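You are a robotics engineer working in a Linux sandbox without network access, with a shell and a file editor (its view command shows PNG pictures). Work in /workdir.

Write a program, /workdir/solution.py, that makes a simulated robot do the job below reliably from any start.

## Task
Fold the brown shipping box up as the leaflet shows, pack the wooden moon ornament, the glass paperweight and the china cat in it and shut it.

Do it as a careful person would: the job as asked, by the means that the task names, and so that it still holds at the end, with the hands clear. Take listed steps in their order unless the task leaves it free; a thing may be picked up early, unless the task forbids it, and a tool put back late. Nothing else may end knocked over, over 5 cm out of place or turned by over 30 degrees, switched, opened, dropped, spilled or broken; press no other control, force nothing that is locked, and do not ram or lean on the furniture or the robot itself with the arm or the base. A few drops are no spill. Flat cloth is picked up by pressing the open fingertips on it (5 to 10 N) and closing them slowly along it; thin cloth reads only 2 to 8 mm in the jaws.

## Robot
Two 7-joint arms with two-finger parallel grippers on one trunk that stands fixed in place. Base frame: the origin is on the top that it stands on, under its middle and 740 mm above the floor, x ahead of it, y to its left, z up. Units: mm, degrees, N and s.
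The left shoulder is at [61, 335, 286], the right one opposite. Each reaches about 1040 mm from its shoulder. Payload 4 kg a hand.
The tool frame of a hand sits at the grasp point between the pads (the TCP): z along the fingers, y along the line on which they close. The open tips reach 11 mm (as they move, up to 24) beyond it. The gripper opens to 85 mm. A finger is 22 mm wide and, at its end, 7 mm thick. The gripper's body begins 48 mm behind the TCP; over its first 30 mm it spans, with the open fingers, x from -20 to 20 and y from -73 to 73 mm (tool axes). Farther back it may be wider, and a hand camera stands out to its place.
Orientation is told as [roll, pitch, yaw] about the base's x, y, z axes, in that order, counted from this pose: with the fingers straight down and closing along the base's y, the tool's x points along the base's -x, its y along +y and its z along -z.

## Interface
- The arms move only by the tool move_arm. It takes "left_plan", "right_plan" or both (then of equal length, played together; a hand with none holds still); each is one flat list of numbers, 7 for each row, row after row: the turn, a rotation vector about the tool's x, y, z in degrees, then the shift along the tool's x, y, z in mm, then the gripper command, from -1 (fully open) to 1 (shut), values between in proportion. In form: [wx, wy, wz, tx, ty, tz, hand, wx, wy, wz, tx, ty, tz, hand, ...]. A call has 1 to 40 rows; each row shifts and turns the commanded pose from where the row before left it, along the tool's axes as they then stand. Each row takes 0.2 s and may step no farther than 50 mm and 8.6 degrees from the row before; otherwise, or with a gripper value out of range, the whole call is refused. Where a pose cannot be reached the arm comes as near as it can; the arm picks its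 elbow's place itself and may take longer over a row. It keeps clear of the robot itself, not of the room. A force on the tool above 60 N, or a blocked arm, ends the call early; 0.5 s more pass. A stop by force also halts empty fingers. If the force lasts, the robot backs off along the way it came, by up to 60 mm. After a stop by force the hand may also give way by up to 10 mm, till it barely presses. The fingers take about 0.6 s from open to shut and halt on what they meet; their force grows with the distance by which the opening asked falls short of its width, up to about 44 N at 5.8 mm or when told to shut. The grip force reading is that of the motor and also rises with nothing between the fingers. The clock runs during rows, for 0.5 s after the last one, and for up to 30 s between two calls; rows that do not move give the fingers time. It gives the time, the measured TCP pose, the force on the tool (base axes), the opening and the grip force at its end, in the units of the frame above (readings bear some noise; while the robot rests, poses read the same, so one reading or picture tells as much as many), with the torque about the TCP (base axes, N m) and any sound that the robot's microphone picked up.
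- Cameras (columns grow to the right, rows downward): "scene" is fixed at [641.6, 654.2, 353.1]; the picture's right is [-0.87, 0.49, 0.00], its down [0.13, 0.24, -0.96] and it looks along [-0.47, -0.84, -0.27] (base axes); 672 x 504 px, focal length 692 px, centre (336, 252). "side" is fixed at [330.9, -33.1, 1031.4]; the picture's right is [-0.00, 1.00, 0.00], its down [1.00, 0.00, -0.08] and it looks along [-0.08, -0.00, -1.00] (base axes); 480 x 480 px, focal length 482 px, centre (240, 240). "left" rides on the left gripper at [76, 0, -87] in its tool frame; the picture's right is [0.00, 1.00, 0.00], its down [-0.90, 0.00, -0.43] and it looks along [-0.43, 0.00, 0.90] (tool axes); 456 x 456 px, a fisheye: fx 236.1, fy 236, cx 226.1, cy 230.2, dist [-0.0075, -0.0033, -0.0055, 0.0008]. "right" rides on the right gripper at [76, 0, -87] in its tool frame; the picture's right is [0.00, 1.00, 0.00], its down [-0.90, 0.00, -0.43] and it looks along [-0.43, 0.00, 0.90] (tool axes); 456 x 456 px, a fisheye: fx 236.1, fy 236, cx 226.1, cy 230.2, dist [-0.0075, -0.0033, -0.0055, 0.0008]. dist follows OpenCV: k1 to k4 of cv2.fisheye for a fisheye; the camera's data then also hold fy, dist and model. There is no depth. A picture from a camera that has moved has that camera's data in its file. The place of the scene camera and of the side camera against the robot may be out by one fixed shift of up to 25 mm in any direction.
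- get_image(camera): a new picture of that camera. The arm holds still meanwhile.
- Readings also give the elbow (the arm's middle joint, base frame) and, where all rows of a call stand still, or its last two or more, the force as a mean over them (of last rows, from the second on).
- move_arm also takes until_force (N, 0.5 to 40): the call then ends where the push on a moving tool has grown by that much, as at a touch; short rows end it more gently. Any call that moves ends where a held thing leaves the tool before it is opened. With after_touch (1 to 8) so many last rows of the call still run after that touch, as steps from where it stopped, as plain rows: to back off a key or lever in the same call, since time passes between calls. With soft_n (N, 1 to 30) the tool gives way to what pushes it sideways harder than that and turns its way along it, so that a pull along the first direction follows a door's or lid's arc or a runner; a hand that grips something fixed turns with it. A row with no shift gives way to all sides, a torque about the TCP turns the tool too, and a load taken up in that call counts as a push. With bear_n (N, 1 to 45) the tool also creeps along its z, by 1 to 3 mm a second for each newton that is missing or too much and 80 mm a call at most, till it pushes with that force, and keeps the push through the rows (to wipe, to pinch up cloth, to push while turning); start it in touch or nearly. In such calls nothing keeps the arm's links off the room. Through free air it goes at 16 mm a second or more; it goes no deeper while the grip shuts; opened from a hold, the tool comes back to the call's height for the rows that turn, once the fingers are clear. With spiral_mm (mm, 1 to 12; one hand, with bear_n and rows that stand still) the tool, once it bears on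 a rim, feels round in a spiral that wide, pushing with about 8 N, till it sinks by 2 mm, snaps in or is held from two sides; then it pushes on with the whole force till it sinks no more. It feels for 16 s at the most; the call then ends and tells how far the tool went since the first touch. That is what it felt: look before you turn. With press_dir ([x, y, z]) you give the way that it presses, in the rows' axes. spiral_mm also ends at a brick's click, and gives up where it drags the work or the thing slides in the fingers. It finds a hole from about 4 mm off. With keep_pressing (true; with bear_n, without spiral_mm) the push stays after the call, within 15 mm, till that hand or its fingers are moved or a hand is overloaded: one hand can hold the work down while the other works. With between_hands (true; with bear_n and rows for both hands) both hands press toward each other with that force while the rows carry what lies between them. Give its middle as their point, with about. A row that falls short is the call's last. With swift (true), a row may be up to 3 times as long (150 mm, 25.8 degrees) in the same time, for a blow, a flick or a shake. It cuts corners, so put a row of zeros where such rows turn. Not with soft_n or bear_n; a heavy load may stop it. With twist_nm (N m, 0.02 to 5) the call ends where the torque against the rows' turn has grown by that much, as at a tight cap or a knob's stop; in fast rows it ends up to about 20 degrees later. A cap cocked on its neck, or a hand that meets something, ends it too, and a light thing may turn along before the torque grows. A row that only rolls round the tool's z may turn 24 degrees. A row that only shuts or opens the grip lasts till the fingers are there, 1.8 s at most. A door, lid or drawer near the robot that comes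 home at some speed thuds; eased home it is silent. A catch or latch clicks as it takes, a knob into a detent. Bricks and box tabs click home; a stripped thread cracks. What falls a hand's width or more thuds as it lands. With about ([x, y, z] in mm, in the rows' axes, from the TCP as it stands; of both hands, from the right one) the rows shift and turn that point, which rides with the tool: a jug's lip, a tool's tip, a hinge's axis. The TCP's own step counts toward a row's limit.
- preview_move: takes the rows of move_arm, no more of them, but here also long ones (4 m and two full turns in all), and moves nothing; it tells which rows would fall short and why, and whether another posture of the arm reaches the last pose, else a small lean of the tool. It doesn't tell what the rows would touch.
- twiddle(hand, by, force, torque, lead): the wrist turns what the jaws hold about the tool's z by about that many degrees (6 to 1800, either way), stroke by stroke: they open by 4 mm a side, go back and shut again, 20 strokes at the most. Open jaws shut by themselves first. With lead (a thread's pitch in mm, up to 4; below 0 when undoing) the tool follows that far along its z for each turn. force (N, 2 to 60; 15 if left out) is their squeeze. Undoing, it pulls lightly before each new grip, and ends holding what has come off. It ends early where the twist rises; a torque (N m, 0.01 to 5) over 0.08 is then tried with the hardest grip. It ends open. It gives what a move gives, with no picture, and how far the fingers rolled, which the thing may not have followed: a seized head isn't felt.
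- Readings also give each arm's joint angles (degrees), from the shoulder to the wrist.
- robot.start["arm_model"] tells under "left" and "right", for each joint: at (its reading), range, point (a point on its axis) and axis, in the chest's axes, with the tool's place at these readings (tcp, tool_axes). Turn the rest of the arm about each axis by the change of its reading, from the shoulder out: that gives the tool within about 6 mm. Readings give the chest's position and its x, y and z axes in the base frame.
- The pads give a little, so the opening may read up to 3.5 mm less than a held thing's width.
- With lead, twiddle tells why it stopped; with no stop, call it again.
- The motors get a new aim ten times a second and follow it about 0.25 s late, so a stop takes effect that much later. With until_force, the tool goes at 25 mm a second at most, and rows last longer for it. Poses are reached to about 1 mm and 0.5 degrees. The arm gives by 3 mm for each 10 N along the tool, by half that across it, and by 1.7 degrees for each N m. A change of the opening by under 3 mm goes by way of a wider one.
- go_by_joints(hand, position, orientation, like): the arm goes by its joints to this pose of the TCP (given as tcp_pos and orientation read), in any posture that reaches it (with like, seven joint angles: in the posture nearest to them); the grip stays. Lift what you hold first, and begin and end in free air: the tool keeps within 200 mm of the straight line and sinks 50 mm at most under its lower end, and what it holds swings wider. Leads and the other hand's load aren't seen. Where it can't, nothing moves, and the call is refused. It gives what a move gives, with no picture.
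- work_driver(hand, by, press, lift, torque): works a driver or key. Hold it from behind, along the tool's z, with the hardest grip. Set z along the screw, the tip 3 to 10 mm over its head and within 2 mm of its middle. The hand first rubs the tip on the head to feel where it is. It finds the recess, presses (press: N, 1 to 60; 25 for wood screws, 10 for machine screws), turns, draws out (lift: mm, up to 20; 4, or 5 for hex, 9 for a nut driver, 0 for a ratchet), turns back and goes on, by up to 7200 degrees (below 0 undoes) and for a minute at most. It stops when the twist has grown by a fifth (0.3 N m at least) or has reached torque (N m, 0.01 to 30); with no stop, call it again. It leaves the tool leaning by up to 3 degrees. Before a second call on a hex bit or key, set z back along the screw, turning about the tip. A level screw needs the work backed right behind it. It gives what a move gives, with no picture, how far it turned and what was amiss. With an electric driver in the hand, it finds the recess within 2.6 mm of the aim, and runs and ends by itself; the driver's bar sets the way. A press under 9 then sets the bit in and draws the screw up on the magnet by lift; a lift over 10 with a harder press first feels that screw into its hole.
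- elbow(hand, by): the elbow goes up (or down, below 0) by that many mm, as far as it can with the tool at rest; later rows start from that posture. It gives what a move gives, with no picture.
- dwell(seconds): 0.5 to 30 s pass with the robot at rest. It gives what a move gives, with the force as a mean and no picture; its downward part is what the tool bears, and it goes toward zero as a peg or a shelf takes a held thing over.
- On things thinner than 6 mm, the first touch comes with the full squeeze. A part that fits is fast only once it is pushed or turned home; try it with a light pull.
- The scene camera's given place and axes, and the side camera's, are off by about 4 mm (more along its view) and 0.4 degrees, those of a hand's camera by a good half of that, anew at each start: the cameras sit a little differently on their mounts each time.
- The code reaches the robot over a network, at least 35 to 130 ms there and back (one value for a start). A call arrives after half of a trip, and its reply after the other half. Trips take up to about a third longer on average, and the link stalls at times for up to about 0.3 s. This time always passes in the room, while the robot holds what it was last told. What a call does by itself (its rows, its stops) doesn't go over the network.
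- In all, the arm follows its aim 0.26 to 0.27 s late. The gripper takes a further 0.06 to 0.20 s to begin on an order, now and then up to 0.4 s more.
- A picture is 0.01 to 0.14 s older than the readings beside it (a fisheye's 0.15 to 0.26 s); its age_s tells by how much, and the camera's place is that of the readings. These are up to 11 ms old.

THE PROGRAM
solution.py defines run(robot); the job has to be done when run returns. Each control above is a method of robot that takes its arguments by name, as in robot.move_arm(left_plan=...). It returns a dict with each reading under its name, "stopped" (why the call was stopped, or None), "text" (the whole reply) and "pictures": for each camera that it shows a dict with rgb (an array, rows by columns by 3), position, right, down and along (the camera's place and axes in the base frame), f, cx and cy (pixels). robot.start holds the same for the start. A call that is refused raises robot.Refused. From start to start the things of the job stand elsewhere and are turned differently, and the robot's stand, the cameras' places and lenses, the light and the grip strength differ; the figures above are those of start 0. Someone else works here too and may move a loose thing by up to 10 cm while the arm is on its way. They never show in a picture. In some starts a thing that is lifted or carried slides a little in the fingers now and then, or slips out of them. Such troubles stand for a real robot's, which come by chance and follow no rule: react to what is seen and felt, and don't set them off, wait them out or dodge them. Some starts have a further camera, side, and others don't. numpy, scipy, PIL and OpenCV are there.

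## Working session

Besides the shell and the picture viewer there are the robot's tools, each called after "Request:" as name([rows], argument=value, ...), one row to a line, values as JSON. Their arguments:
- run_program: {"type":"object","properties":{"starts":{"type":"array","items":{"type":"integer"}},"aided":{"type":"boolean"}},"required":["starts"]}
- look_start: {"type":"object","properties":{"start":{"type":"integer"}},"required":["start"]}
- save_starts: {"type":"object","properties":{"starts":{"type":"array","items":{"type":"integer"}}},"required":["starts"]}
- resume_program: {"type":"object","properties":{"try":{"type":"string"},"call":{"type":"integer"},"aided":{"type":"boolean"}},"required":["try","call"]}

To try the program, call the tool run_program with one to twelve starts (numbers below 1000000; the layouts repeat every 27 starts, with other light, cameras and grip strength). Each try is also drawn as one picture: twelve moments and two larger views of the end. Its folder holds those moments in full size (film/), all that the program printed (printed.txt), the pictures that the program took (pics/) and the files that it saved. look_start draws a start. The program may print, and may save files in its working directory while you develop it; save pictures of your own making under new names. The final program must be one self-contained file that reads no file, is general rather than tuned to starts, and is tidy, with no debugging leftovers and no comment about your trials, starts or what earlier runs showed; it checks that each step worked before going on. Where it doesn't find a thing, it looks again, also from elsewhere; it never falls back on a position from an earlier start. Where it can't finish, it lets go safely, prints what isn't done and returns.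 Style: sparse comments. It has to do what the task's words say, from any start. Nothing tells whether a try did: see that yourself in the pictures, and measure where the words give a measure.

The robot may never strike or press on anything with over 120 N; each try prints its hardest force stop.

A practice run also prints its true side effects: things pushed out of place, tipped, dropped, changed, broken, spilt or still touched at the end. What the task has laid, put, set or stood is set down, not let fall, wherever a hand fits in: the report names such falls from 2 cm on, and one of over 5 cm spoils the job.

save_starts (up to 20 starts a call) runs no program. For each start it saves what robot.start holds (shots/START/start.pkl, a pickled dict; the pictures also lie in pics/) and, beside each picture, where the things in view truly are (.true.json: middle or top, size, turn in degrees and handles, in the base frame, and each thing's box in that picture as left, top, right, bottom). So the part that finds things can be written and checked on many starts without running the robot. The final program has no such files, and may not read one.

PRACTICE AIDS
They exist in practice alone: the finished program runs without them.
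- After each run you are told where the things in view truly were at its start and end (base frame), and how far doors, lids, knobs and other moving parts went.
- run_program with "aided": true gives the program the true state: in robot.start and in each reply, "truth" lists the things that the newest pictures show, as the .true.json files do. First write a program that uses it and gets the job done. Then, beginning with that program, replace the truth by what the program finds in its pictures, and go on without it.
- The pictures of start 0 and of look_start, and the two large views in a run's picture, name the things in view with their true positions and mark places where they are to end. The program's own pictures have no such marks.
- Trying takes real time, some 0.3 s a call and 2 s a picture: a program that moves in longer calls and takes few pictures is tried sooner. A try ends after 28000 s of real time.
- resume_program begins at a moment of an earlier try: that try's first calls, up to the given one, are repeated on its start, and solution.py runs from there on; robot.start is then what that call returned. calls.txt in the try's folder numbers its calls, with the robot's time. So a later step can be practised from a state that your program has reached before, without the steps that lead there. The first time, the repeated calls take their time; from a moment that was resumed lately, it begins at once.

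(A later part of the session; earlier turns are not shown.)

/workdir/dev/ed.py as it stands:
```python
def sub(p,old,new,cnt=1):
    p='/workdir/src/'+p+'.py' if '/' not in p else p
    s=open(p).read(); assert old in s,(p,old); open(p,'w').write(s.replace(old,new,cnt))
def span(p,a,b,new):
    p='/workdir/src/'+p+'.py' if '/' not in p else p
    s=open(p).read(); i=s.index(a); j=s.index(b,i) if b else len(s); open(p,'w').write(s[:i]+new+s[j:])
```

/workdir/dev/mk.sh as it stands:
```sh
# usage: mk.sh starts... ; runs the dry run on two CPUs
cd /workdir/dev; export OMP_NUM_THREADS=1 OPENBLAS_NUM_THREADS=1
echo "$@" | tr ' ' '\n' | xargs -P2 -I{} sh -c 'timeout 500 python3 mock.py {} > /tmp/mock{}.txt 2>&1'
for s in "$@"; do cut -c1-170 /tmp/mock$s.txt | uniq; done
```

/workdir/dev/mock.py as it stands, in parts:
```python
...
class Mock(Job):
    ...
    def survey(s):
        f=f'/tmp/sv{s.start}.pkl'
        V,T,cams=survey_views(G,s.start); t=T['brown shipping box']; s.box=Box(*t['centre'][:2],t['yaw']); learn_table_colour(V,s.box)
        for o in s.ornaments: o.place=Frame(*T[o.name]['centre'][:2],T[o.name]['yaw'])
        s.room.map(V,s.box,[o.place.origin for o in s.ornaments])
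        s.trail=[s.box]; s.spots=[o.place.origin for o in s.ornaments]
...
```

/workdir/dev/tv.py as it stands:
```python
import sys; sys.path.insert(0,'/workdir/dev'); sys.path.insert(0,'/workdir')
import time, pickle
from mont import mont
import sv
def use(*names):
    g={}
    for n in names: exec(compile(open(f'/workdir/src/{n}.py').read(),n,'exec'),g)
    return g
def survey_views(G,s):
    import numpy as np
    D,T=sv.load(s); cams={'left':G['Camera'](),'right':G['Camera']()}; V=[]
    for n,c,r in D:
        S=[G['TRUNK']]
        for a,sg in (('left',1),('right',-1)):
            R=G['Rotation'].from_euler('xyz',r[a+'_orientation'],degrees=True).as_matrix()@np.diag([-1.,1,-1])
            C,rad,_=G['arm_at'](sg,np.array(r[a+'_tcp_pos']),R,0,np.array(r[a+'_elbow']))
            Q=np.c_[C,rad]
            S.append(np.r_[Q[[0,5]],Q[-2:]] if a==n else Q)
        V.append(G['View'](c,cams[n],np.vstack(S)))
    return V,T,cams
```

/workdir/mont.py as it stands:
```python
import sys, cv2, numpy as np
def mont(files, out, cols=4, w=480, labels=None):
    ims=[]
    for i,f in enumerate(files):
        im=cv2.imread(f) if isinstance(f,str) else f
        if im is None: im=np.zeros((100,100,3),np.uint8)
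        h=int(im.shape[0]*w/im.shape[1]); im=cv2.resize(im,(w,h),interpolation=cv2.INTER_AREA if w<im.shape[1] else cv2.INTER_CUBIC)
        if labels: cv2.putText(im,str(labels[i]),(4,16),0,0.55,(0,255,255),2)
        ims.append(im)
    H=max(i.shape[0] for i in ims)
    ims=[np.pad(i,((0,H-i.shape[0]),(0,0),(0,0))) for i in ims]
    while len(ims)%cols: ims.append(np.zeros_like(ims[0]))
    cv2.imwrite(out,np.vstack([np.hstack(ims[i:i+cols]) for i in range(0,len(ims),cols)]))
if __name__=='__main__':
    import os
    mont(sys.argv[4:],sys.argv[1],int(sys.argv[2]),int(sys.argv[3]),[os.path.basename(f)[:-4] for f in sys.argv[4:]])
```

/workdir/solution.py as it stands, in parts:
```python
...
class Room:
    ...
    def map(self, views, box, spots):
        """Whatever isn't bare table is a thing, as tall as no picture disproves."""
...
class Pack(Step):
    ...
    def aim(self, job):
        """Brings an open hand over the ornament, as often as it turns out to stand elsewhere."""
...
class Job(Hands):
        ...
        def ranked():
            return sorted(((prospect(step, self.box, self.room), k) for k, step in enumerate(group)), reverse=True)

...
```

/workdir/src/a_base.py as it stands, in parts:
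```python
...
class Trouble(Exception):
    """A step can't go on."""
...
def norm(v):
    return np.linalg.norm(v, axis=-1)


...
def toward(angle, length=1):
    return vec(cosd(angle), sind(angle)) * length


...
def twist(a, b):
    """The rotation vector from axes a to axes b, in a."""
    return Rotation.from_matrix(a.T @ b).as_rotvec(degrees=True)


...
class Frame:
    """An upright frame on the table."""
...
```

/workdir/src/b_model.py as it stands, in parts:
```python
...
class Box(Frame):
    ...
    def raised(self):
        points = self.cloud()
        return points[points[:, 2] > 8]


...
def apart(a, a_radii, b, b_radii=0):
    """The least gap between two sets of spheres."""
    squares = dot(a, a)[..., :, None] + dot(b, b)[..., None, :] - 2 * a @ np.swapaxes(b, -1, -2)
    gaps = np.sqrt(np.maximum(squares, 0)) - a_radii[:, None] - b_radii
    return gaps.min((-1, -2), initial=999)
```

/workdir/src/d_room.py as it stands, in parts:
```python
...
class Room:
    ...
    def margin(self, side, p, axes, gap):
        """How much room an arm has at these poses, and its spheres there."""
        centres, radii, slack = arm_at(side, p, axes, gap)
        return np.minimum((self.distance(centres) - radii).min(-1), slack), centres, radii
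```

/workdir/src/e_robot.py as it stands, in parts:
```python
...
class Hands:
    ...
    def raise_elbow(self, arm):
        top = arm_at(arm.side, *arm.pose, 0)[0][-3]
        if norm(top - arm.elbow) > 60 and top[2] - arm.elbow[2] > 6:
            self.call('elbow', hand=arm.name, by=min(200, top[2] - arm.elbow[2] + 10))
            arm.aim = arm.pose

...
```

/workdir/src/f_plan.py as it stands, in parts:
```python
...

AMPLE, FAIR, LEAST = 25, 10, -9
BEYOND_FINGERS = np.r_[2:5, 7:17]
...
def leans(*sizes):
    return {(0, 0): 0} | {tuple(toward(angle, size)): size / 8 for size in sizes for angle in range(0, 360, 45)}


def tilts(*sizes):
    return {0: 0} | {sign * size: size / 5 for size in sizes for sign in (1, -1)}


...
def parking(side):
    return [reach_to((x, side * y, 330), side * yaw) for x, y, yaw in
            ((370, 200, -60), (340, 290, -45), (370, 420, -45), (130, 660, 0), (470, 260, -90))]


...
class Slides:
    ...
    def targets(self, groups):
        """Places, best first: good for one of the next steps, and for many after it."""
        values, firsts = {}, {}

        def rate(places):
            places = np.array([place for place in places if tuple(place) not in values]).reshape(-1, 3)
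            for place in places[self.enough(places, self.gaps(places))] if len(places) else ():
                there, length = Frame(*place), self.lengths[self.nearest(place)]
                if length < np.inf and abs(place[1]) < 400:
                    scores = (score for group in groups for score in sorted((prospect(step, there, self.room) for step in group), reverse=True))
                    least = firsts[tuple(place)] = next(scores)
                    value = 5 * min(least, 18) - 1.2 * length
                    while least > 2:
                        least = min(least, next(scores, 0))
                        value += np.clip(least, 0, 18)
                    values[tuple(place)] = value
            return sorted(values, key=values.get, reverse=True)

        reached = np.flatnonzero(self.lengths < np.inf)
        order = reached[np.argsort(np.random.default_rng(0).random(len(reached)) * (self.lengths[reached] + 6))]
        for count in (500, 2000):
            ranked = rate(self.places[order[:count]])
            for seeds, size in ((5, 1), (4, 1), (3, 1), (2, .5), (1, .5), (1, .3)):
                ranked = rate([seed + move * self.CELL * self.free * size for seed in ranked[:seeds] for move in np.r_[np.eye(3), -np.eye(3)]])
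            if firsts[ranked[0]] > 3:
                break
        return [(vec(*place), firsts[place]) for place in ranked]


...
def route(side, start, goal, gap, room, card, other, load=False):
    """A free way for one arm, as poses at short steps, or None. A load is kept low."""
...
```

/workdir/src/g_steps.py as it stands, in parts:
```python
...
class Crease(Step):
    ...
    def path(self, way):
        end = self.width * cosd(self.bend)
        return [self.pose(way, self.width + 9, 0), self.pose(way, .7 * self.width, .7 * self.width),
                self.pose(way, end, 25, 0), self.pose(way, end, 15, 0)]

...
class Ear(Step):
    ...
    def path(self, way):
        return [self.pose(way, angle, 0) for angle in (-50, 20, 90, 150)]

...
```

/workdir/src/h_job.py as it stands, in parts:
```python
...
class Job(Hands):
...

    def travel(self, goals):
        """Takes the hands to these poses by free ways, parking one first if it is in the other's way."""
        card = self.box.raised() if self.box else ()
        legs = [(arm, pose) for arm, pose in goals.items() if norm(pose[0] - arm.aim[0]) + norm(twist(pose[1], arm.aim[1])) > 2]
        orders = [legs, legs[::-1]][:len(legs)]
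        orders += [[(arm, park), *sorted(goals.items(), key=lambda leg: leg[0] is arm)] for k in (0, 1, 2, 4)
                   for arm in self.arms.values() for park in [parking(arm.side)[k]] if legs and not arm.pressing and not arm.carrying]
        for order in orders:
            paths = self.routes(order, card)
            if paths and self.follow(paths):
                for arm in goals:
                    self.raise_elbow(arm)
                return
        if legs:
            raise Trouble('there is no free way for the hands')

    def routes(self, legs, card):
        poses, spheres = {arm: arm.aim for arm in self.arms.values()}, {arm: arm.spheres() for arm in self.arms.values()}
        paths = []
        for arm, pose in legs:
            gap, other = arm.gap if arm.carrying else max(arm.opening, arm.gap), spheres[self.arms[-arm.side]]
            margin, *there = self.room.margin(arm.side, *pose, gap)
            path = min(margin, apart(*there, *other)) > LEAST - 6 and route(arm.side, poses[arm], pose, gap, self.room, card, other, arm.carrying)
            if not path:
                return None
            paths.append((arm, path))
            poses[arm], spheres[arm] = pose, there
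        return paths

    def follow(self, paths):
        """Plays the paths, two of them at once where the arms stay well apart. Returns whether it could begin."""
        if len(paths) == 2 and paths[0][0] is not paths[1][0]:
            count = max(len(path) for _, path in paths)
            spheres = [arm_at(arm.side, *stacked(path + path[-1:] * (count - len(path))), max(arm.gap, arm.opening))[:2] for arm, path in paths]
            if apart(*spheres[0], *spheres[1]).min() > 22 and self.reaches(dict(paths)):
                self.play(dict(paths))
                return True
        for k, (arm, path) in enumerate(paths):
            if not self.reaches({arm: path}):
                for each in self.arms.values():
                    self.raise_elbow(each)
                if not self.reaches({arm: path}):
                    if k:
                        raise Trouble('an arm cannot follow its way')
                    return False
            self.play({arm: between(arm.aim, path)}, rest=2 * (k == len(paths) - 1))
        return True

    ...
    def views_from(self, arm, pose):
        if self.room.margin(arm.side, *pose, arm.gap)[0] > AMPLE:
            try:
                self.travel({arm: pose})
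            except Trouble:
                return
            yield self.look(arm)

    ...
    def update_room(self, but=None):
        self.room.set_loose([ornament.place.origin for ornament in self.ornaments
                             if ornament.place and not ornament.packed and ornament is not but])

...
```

```bash
cd /workdir/dev; python3 - <<'EOF'
from ed import *
sub('f_plan',"AMPLE, FAIR, LEAST = 25, 10, -9","AMPLE, FAIR, LEAST = 20, 6, -9")
sub('f_plan',"{sign * size: size / 5 for","{sign * size: size * size / 90 for")
sub('f_plan',"{tuple(toward(angle, size)): size / 8 for","{tuple(toward(angle, size)): size * size / 200 for")
sub('f_plan',"value = 5 * min(least, 18) - 1.2 * length","value = 5 * min(least, 14) - length")
sub('f_plan',"                    while least > 2:","                    while least > 0:")
sub('f_plan',"np.clip(least, 0, 18)","np.clip(least, 0, 14)")
sub('f_plan',"if firsts[ranked[0]] > 3:","if firsts[ranked[0]] > 0:")
sub('h_job',"self.room.margin(arm.side, *pose, arm.gap)[0] > AMPLE","self.room.margin(arm.side, *pose, arm.gap)[0] > 25")
span('h_job','    def travel(','    def follow(','''    def travel(self, goals):
        """Takes the hands to these poses by free ways, parking them first if they are in each other's way."""
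        legs = [(arm, pose) for arm, pose in goals.items() if norm(pose[0] - arm.aim[0]) + norm(twist(pose[1], arm.aim[1])) > 2]
        if not legs:
            return
        idle = [arm for arm in self.arms.values() if not arm.pressing and not arm.carrying]
        asides = [[(arm, spot)] for arm in idle for spot in parking(arm.side)]
        asides += [[(arm, parking(arm.side)[k]) for arm in arms] for k in (1, 0, 2) for arms in (idle, idle[::-1])]
        orders = [legs, legs[::-1]][:len(legs)] + [aside + sorted(goals.items(), key=lambda leg: leg[0] is aside[0][0]) for aside in asides if aside]
        for order in orders:
            paths = self.routes(order, len(goals) == 2)
            if paths and self.follow(paths):
                for arm in goals:
                    self.raise_elbow(arm)
                return
        raise Trouble('there is no free way for the hands')

    def routes(self, legs, paired):
        """The paths for these moves, one after another. Hands that are meant to work together may end up close."""
        poses, spheres = {arm: arm.aim for arm in self.arms.values()}, {arm: arm.spheres() for arm in self.arms.values()}
        card, paths = self.box.raised() if self.box else (), []
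        for k, (arm, pose) in enumerate(legs, 1):
            gap, other = arm.gap if arm.carrying else max(arm.opening, arm.gap), spheres[self.arms[-arm.side]]
            margin, *there = self.room.margin(arm.side, *pose, gap)
            if margin < LEAST - 6 or apart(*there, *other) < (LEAST - 6 if paired and k == len(legs) else 12):
                return None
            paths.append((arm, route(arm.side, poses[arm], pose, gap, self.room, card, other, arm.carrying)))
            if not paths[-1][1]:
                return None
            poses[arm], spheres[arm] = pose, there
        return paths

''')
sub('/workdir/dev/mock.py',"        s.room.map(","        if os.environ.get('AWAY'):\n            s.room.map(V,s.box,[o.place.origin for o in s.ornaments])\n            for o,p in zip(s.ornaments,eval(os.environ['AWAY'])): o.place=Frame(*p,0)\n            s.update_room()\n        else: s.room.map(")
EOF
AWAY="(200,480),(200,570),(290,520)" bash mk.sh 35 50; python3 -c "
import sys; sys.path.insert(0,'/workdir')
from mont import mont; mont(['/tmp/mock35.png','/tmp/mock50.png'],'/workdir/m1.png',2,900)"
```

```text
== 35 8
The box is folded, packed and shut.
place (170,-115,217) 16 -19 folding the right side up > (110,-75,195) m20 > (170,-115,217) m20
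place (234,-175,257) 13 -30 raising the front > (234,-175,257) m15
place (138,-135,247) 17 -19 creasing the right wing > (138,-135,247) m20
place (198,-195,287) 14 -65 tucking the wings in > (198,-195,287) m20
margins [20, 20, 20, 19, 19, 20, 15, 20, 20, 13, 20, 20, 17, 19, 20, 17, 17, 20]
worst [6, 22, 22, 19, 19, 15, 15, 25, 16, 7, 22, 9, 0, 0, 0, 7, 17, 20] rows 1840 cpu 92
== 50 23
The box is folded, packed and shut.
place (10,126,-173) 15 1 folding the right side up > (10,126,-173) m15
place (150,-114,-148) 15 -24 folding the right side up > (150,-114,-148) m14
place (156,-114,-138) 16 5 folding the right front ear in > (156,-114,-138) m20
place (156,-94,-171) 1 -35 raising the front > (156,-94,-171) m20
place (176,-114,-171) 14 3 locking the front > (176,-114,-171) m20
place (136,-144,-121) 16 -32 creasing the right wing > (136,-144,-121) m12
place (186,-184,-66) 15 -85 tucking the wings in > (186,-184,-66) m20
margins [19, 19, 20, 18, 20, 19, 7, 20, 20, 18, 20, 18, 17, 20, 17, 11, 18, 20]
worst [15, -1, 16, 20, 18, 22, 19, 7, 3, 23, 18, 21, 6, 0, 0, -1, 11, 18, 21] rows 2026 cpu 99
```

View /workdir/m1.png

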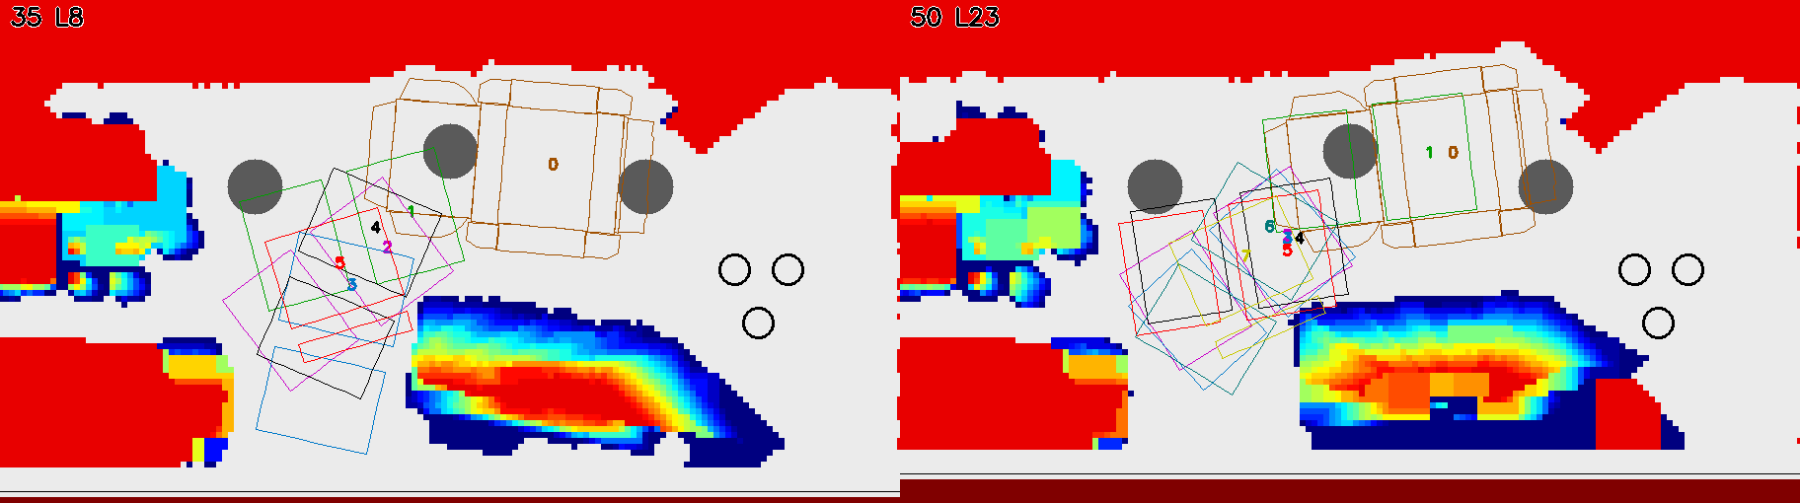

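```bash
cd /workdir; ls; wc -l src/*.py; cat build.py; ls dev; ls runs | tail -5
```

```text
build.py
dev
last.sh
layouts.png
m1.png
m2.png
mont.py
pics
runs
shots
solution.py
src
start0
  143 src/a_base.py
  154 src/b_model.py
  214 src/c_sight.py
  136 src/d_room.py
  124 src/e_robot.py
  223 src/f_plan.py
  662 src/g_steps.py
  315 src/h_job.py
 1971 total
"""python3 build.py [dev] -> solution.py"""
import sys, glob
text = '\n\n'.join(open(f).read().rstrip('\n') + '\n' for f in sorted(glob.glob('/workdir/src/*.py')))
for extra in sys.argv[1:]:
    text += open(f'/workdir/dev/{extra}.py').read()
open('/workdir/solution.py', 'w').write(text)
compile(text, 'solution.py', 'exec')
print(len(text.split('\n')), 'lines')
cam.py
e1.py
e10.py
e11.py
e12.py
e13.py
e14.py
e15.py
e16.py
e17.py
e2.py
e3.py
e4.py
e5.py
e6.py
e7.py
e8.py
e9.py
ed.py
layouts.py
lib0.py
lib1.py
lk.py
mk.sh
mock.py
ops.py
ops2.py
patch.py
plot.py
sv.py
t1.py
t10.py
t11.py
t2.py
t3.py
t4.py
t5.py
t6.py
t7.py
t8.py
t9.py
tv.py
why.py
048_start46
048_start48
048_start50
049_start40
049_start48
```

```bash
cd /workdir; cat src/a_base.py src/b_model.py
```

```text
"""Folds a mailer box up from its flat blank, packs three ornaments in it and shuts it.

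Units: mm, degrees, N, s. A pose is (TCP position, tool axes). The box's own frame has its
origin under the middle of its floor, with the lid toward +y.
"""
import re
from functools import cached_property
from itertools import product
from types import SimpleNamespace

import cv2
import numpy as np
from scipy import ndimage
from scipy.sparse.csgraph import dijkstra
from scipy.spatial import cKDTree
from scipy.spatial.transform import Rotation

X, Y, UP = np.eye(3)
TIP = 23.8 * UP
OPEN_TIP = 10.5 * UP
WIDE = 85


class Trouble(Exception):
    """A step can't go on."""


# Geometry

def vec(*values):
    return np.array(values, float)


def norm(v):
    return np.linalg.norm(v, axis=-1)


def unit(v):
    return v / np.maximum(norm(v), 1e-9)[..., None]


def dot(a, b):
    return (a * b).sum(-1)


def sind(angle):
    return np.sin(np.radians(angle))


def cosd(angle):
    return np.cos(np.radians(angle))


def wrap(angle):
    return (angle + 180) % 360 - 180


def bearing(v):
    return np.degrees(np.arctan2(v[..., 1], v[..., 0]))


def toward(angle, length=1):
    return vec(cosd(angle), sind(angle)) * length


def rotation(vectors):
    return Rotation.from_rotvec(np.radians(vectors).reshape(-1, 3)).as_matrix().reshape(*vectors.shape, 3)


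def turn(axis, angle):
    return rotation(np.multiply.outer(angle, axis))


def twist(a, b):
    """The rotation vector from axes a to axes b, in a."""
    return Rotation.from_matrix(a.T @ b).as_rotvec(degrees=True)


def down(yaw, lean=(0, 0)):
    """Tool axes with the fingers down, the camera toward yaw and the wrist leaning toward lean."""
    return rotation(np.asarray(lean, float) @ [Y, -X]) @ turn(UP, yaw) * (1, -1, -1)


def yaw_and_lean(axes):
    back = -axes[:, 2]
    lean = unit(back[:2]) * np.degrees(np.arctan2(norm(back[:2]), back[2]))
    return bearing(rotation(lean @ [-Y, X]) @ axes[:, 0]), lean


def reach_to(point, yaw, lean=(0, 0), edge=(0, 0), end=TIP):
    """The pose that puts the fingers' end, or the spot `edge` beside its middle, at a point."""
    axes = down(yaw, lean)
    return vec(*point) - axes @ (end + down(yaw).T @ vec(*edge, 0)), axes


def tip_of(pose):
    return pose[0] + pose[1] @ TIP


def shifted(pose, by):
    return pose[0] + by, pose[1]


def raised_to(pose, height):
    return shifted(pose, UP * max(0, height - tip_of(pose)[2]))


def stacked(poses):
    return np.array([p for p, _ in poses]), np.array([axes for _, axes in poses])


def between(start, poses, step=45, spin=8):
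    """Poses at short steps along straight lines of the fingertips."""
    path = []
    for pose in poses:
        a, b, change = tip_of(start), tip_of(pose), twist(start[1], pose[1])
        count = int(max(norm(b - a) / step, norm(change) / spin) + .999) or 1
        for k in np.arange(1, count + 1) / count:
            axes = start[1] @ rotation(change * k)
            path.append((a + (b - a) * k - axes @ TIP, axes))
        start = pose
    return path


class Frame:
    """An upright frame on the table."""

    def __init__(self, x, y, yaw):
        self.origin, self.yaw, self.axes = vec(x, y, 0), yaw, turn(UP, yaw)

    def point(self, p):
        return self.origin + np.asarray(p, float) @ self.axes.T

    def local(self, p):
        return (p - self.origin) @ self.axes

    def pose(self, pose):
        return self.point(pose[0]), self.axes @ pose[1]

    def inner(self, x, y, yaw):
        return Frame(*self.point([x, y, 0])[:2], self.yaw + yaw)


# The box

def both_sides(half):
    return half + [(-x, y) for x, y in reversed(half)]


def cut_pattern():
    """Each panel's parent, a point of its crease, its outward direction and its flat outline."""
    panels = {
        'floor': (None, (0, 0), (0, 1), both_sides([(99, -76.5), (99, 76.5)])),
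        'front': ('floor', (0, -76.5), (0, -1), both_sides([(100.5, -121.5), (100.5, -76.5)])),
        'rim': ('front', (0, -121.5), (0, -1), both_sides([(98, -128.2), (98, -121.5)])),
        'inner': ('rim', (0, -128.2), (0, -1), both_sides([(38, -171), (40, -174), (68, -174), (71, -171), (94, -171), (96, -128.2)])),
        'back': ('floor', (0, 76.5), (0, 1), both_sides([(100.5, 76.5), (100.5, 121.5)])),
        'lid': ('back', (0, 121.5), (0, 1), both_sides([(95.5, 121.5), (95.5, 264.6)])),
        'flap': ('lid', (0, 264.6), (0, 1), both_sides([(91, 264.6), (78.2, 302.7)])),
    }
    for s, tag in ((1, '+'), (-1, '-')):
        for name, parent, crease, outward, outline in (
                ('side', 'floor', (99, 0), (1, 0), [(99, -74.5), (144.5, -74.5), (144.5, 74.5), (99, 74.5)]),
                ('front ear', 'side' + tag, (0, -73.5), (0, -1),
                 [(102, -73.5), (102, -131.3), (132, -131.3), (142.7, -112), (142.7, -73.5)]),
                ('back ear', 'side' + tag, (0, 73.2), (0, 1),
                 [(102, 73.2), (142.6, 73.2), (142.6, 108), (132, 126.5), (102, 126.5)]),
                ('wing', 'lid', (94.6, 0), (1, 0),
                 [(94.6, 127), (108.5, 136), (122.5, 151.5), (131.7, 170), (131.7, 245.3), (94.6, 259.5)])):
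            panels[name + tag] = (parent, (s * crease[0], crease[1]), (s * outward[0], outward[1]),
                                  [(s * x, y) for x, y in outline])
    return panels


def along_outline(outline, spacing):
    """Evenly spread points of an outline at half the card's thickness, and the directions there."""
    points, tangents = [], []
    corners = [vec(x, y, 1.5) for x, y in outline]
    for a, b in zip(corners, corners[1:] + corners[:1]):
        count = max(1, round(norm(b - a) / spacing))
        points += [a + (b - a) * (k + .5) / count for k in range(count)]
        tangents += [unit(b - a)] * count
    return np.array(points), np.array(tangents)


def closed_outline(outline, spacing):
    corners = [vec(x, y, 1.5) for x, y in outline]
    return np.vstack([np.linspace(a, b, int(norm(b - a) / spacing) + 1, endpoint=False)
                      for a, b in zip(corners, corners[1:] + corners[:1])])


PANELS = cut_pattern()
EDGES = {name: along_outline(panel[3], 7) for name, panel in PANELS.items()}
OUTLINES = {name: closed_outline(panel[3], 16) for name, panel in PANELS.items()}


class Box(Frame):
    """The box's place and the angles of its creases (0 is flat)."""

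    def __init__(self, x, y, yaw, angles=None):
        super().__init__(x, y, yaw)
        self.angles = dict.fromkeys(PANELS, 0.) | (angles or {})
        self.place = vec(x, y, yaw)

    def folded(self, angles):
        return Box(*self.place, self.angles | angles)

    def moved(self, place):
        return Box(*place, self.angles)

    def panels(self):
        """For each panel, the turn and shift that take it from the flat blank to where it is."""
        placed = {None: (self.axes, self.origin)}
        for name, (parent, crease, outward, _) in PANELS.items():
            axes, origin = placed[parent]
            fold, pivot = turn(np.cross(vec(*outward, 0), UP), self.angles[name]), vec(*crease, 1.5)
            placed[name] = axes @ fold, origin + axes @ (pivot - fold @ pivot)
        del placed[None]
        return placed

    def outlines(self):
        return {name: OUTLINES[name] @ axes.T + origin for name, (axes, origin) in self.panels().items()}

    def cloud(self):
        """Points on the edges and faces of all panels."""
        points = []
        for outline in self.outlines().values():
            middle = outline.mean(0)
            points += [outline, (2 * outline[::2] + middle) / 3, (outline[::4] + 2 * middle) / 3]
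        return np.vstack(points)

    def raised(self):
        points = self.cloud()
        return points[points[:, 2] > 8]


# The robot, as spheres

UPPER_ARM, FOREARM, WRIST = 420.8, 314.4, 309.5
SHOULDERS = {1: vec(60, 330, 286), -1: vec(60, -330, 286)}
ARM_RADII = vec(48, 48, 50, 54, 52, 52)


def hand_spheres(gap):
    """Rows of x, y, z and radius in the tool frame, up to the wrist."""
    k = gap / WIDE
    finger = [(0, gap / 2 + 3 * k, 14 - 13 * k, 11), (0, 3 + 47 * k, -4 - 14 * k, 13),
              (0, 14 + 36 * k, -30 - 10 * k, 21), (0, 36 + 14 * k, -63, 23), (55, 25, -160, 26)]
    middle = [(0, 0, -74, 30), (0, 0, -110, 43), (0, 0, -150, 46), (80, 0, -90, 26),
              (0, 0, -200, 48), (0, 0, -255, 50), (0, 0, -WRIST, 54)]
    return np.array(finger + [(x, -y, z, r) for x, y, z, r in finger] + middle)


def hand_at(p, axes, gap):
    spheres = hand_spheres(gap)
    return p[..., None, :] + spheres[:, :3] @ np.swapaxes(axes, -1, -2), spheres[:, 3]


def arm_at(side, p, axes, gap, elbow=None):
    """An arm's sphere centres and radii, and how far it is from its joints' ends, in about mm."""
    shoulder, along = SHOULDERS[side], axes[..., 2]
    wrist = p - WRIST * along
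    span, out = norm(wrist - shoulder), unit(wrist - shoulder)
    across = unit(np.cross(UP, out))
    if elbow is None:
        c = np.clip((UPPER_ARM ** 2 + span ** 2 - FOREARM ** 2) / (2 * UPPER_ARM * span), -1, 1)[..., None]
        elbow = shoulder + UPPER_ARM * (c * out + np.sqrt(1 - c * c) * np.cross(out, across))
    forearm = unit(wrist - elbow)
    bend_axis = np.cross(forearm, along)
    bend_axis = unit(bend_axis * np.sign(dot(bend_axis, across) + 1e-9)[..., None])
    roll = np.degrees(np.arccos(np.clip(-dot(bend_axis, axes[..., 1]), -1, 1)))
    bend = np.degrees(np.arccos(np.clip(dot(forearm, along), -1, 1)))
    slack = np.min([span - 244, 715 - span, 158 - roll, 2 * (115 - bend), 8 + bend * .7], axis=0)
    links = [wrist + (elbow - wrist) * k for k in (.25, .5, .75, 1)]
    links += [elbow + (shoulder - elbow) * k for k in (.22, .45)]
    centres, radii = hand_at(p, axes, gap)
    return np.concatenate([centres, np.stack(links, -2)], -2), np.r_[radii, ARM_RADII], slack


def trunk_spheres():
    spheres = [(0, 0, z, 47) for z in (0, 25, 55)] + [(x, 0, 106, 28) for x in range(-90, 51, 20)]
    spheres += [(-.12 * (z - 100), 0, z, 30) for z in range(130, 720, 30)]
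    for x, y, _ in SHOULDERS.values():
        spheres += [(x, y, z, 49 if z < 220 else 66) for z in range(0, 301, 25)]
    return np.array(spheres, float)


TRUNK = trunk_spheres()


def apart(a, a_radii, b, b_radii=0):
    """The least gap between two sets of spheres."""
    squares = dot(a, a)[..., :, None] + dot(b, b)[..., None, :] - 2 * a @ np.swapaxes(b, -1, -2)
    gaps = np.sqrt(np.maximum(squares, 0)) - a_radii[:, None] - b_radii
    return gaps.min((-1, -2), initial=999)
```

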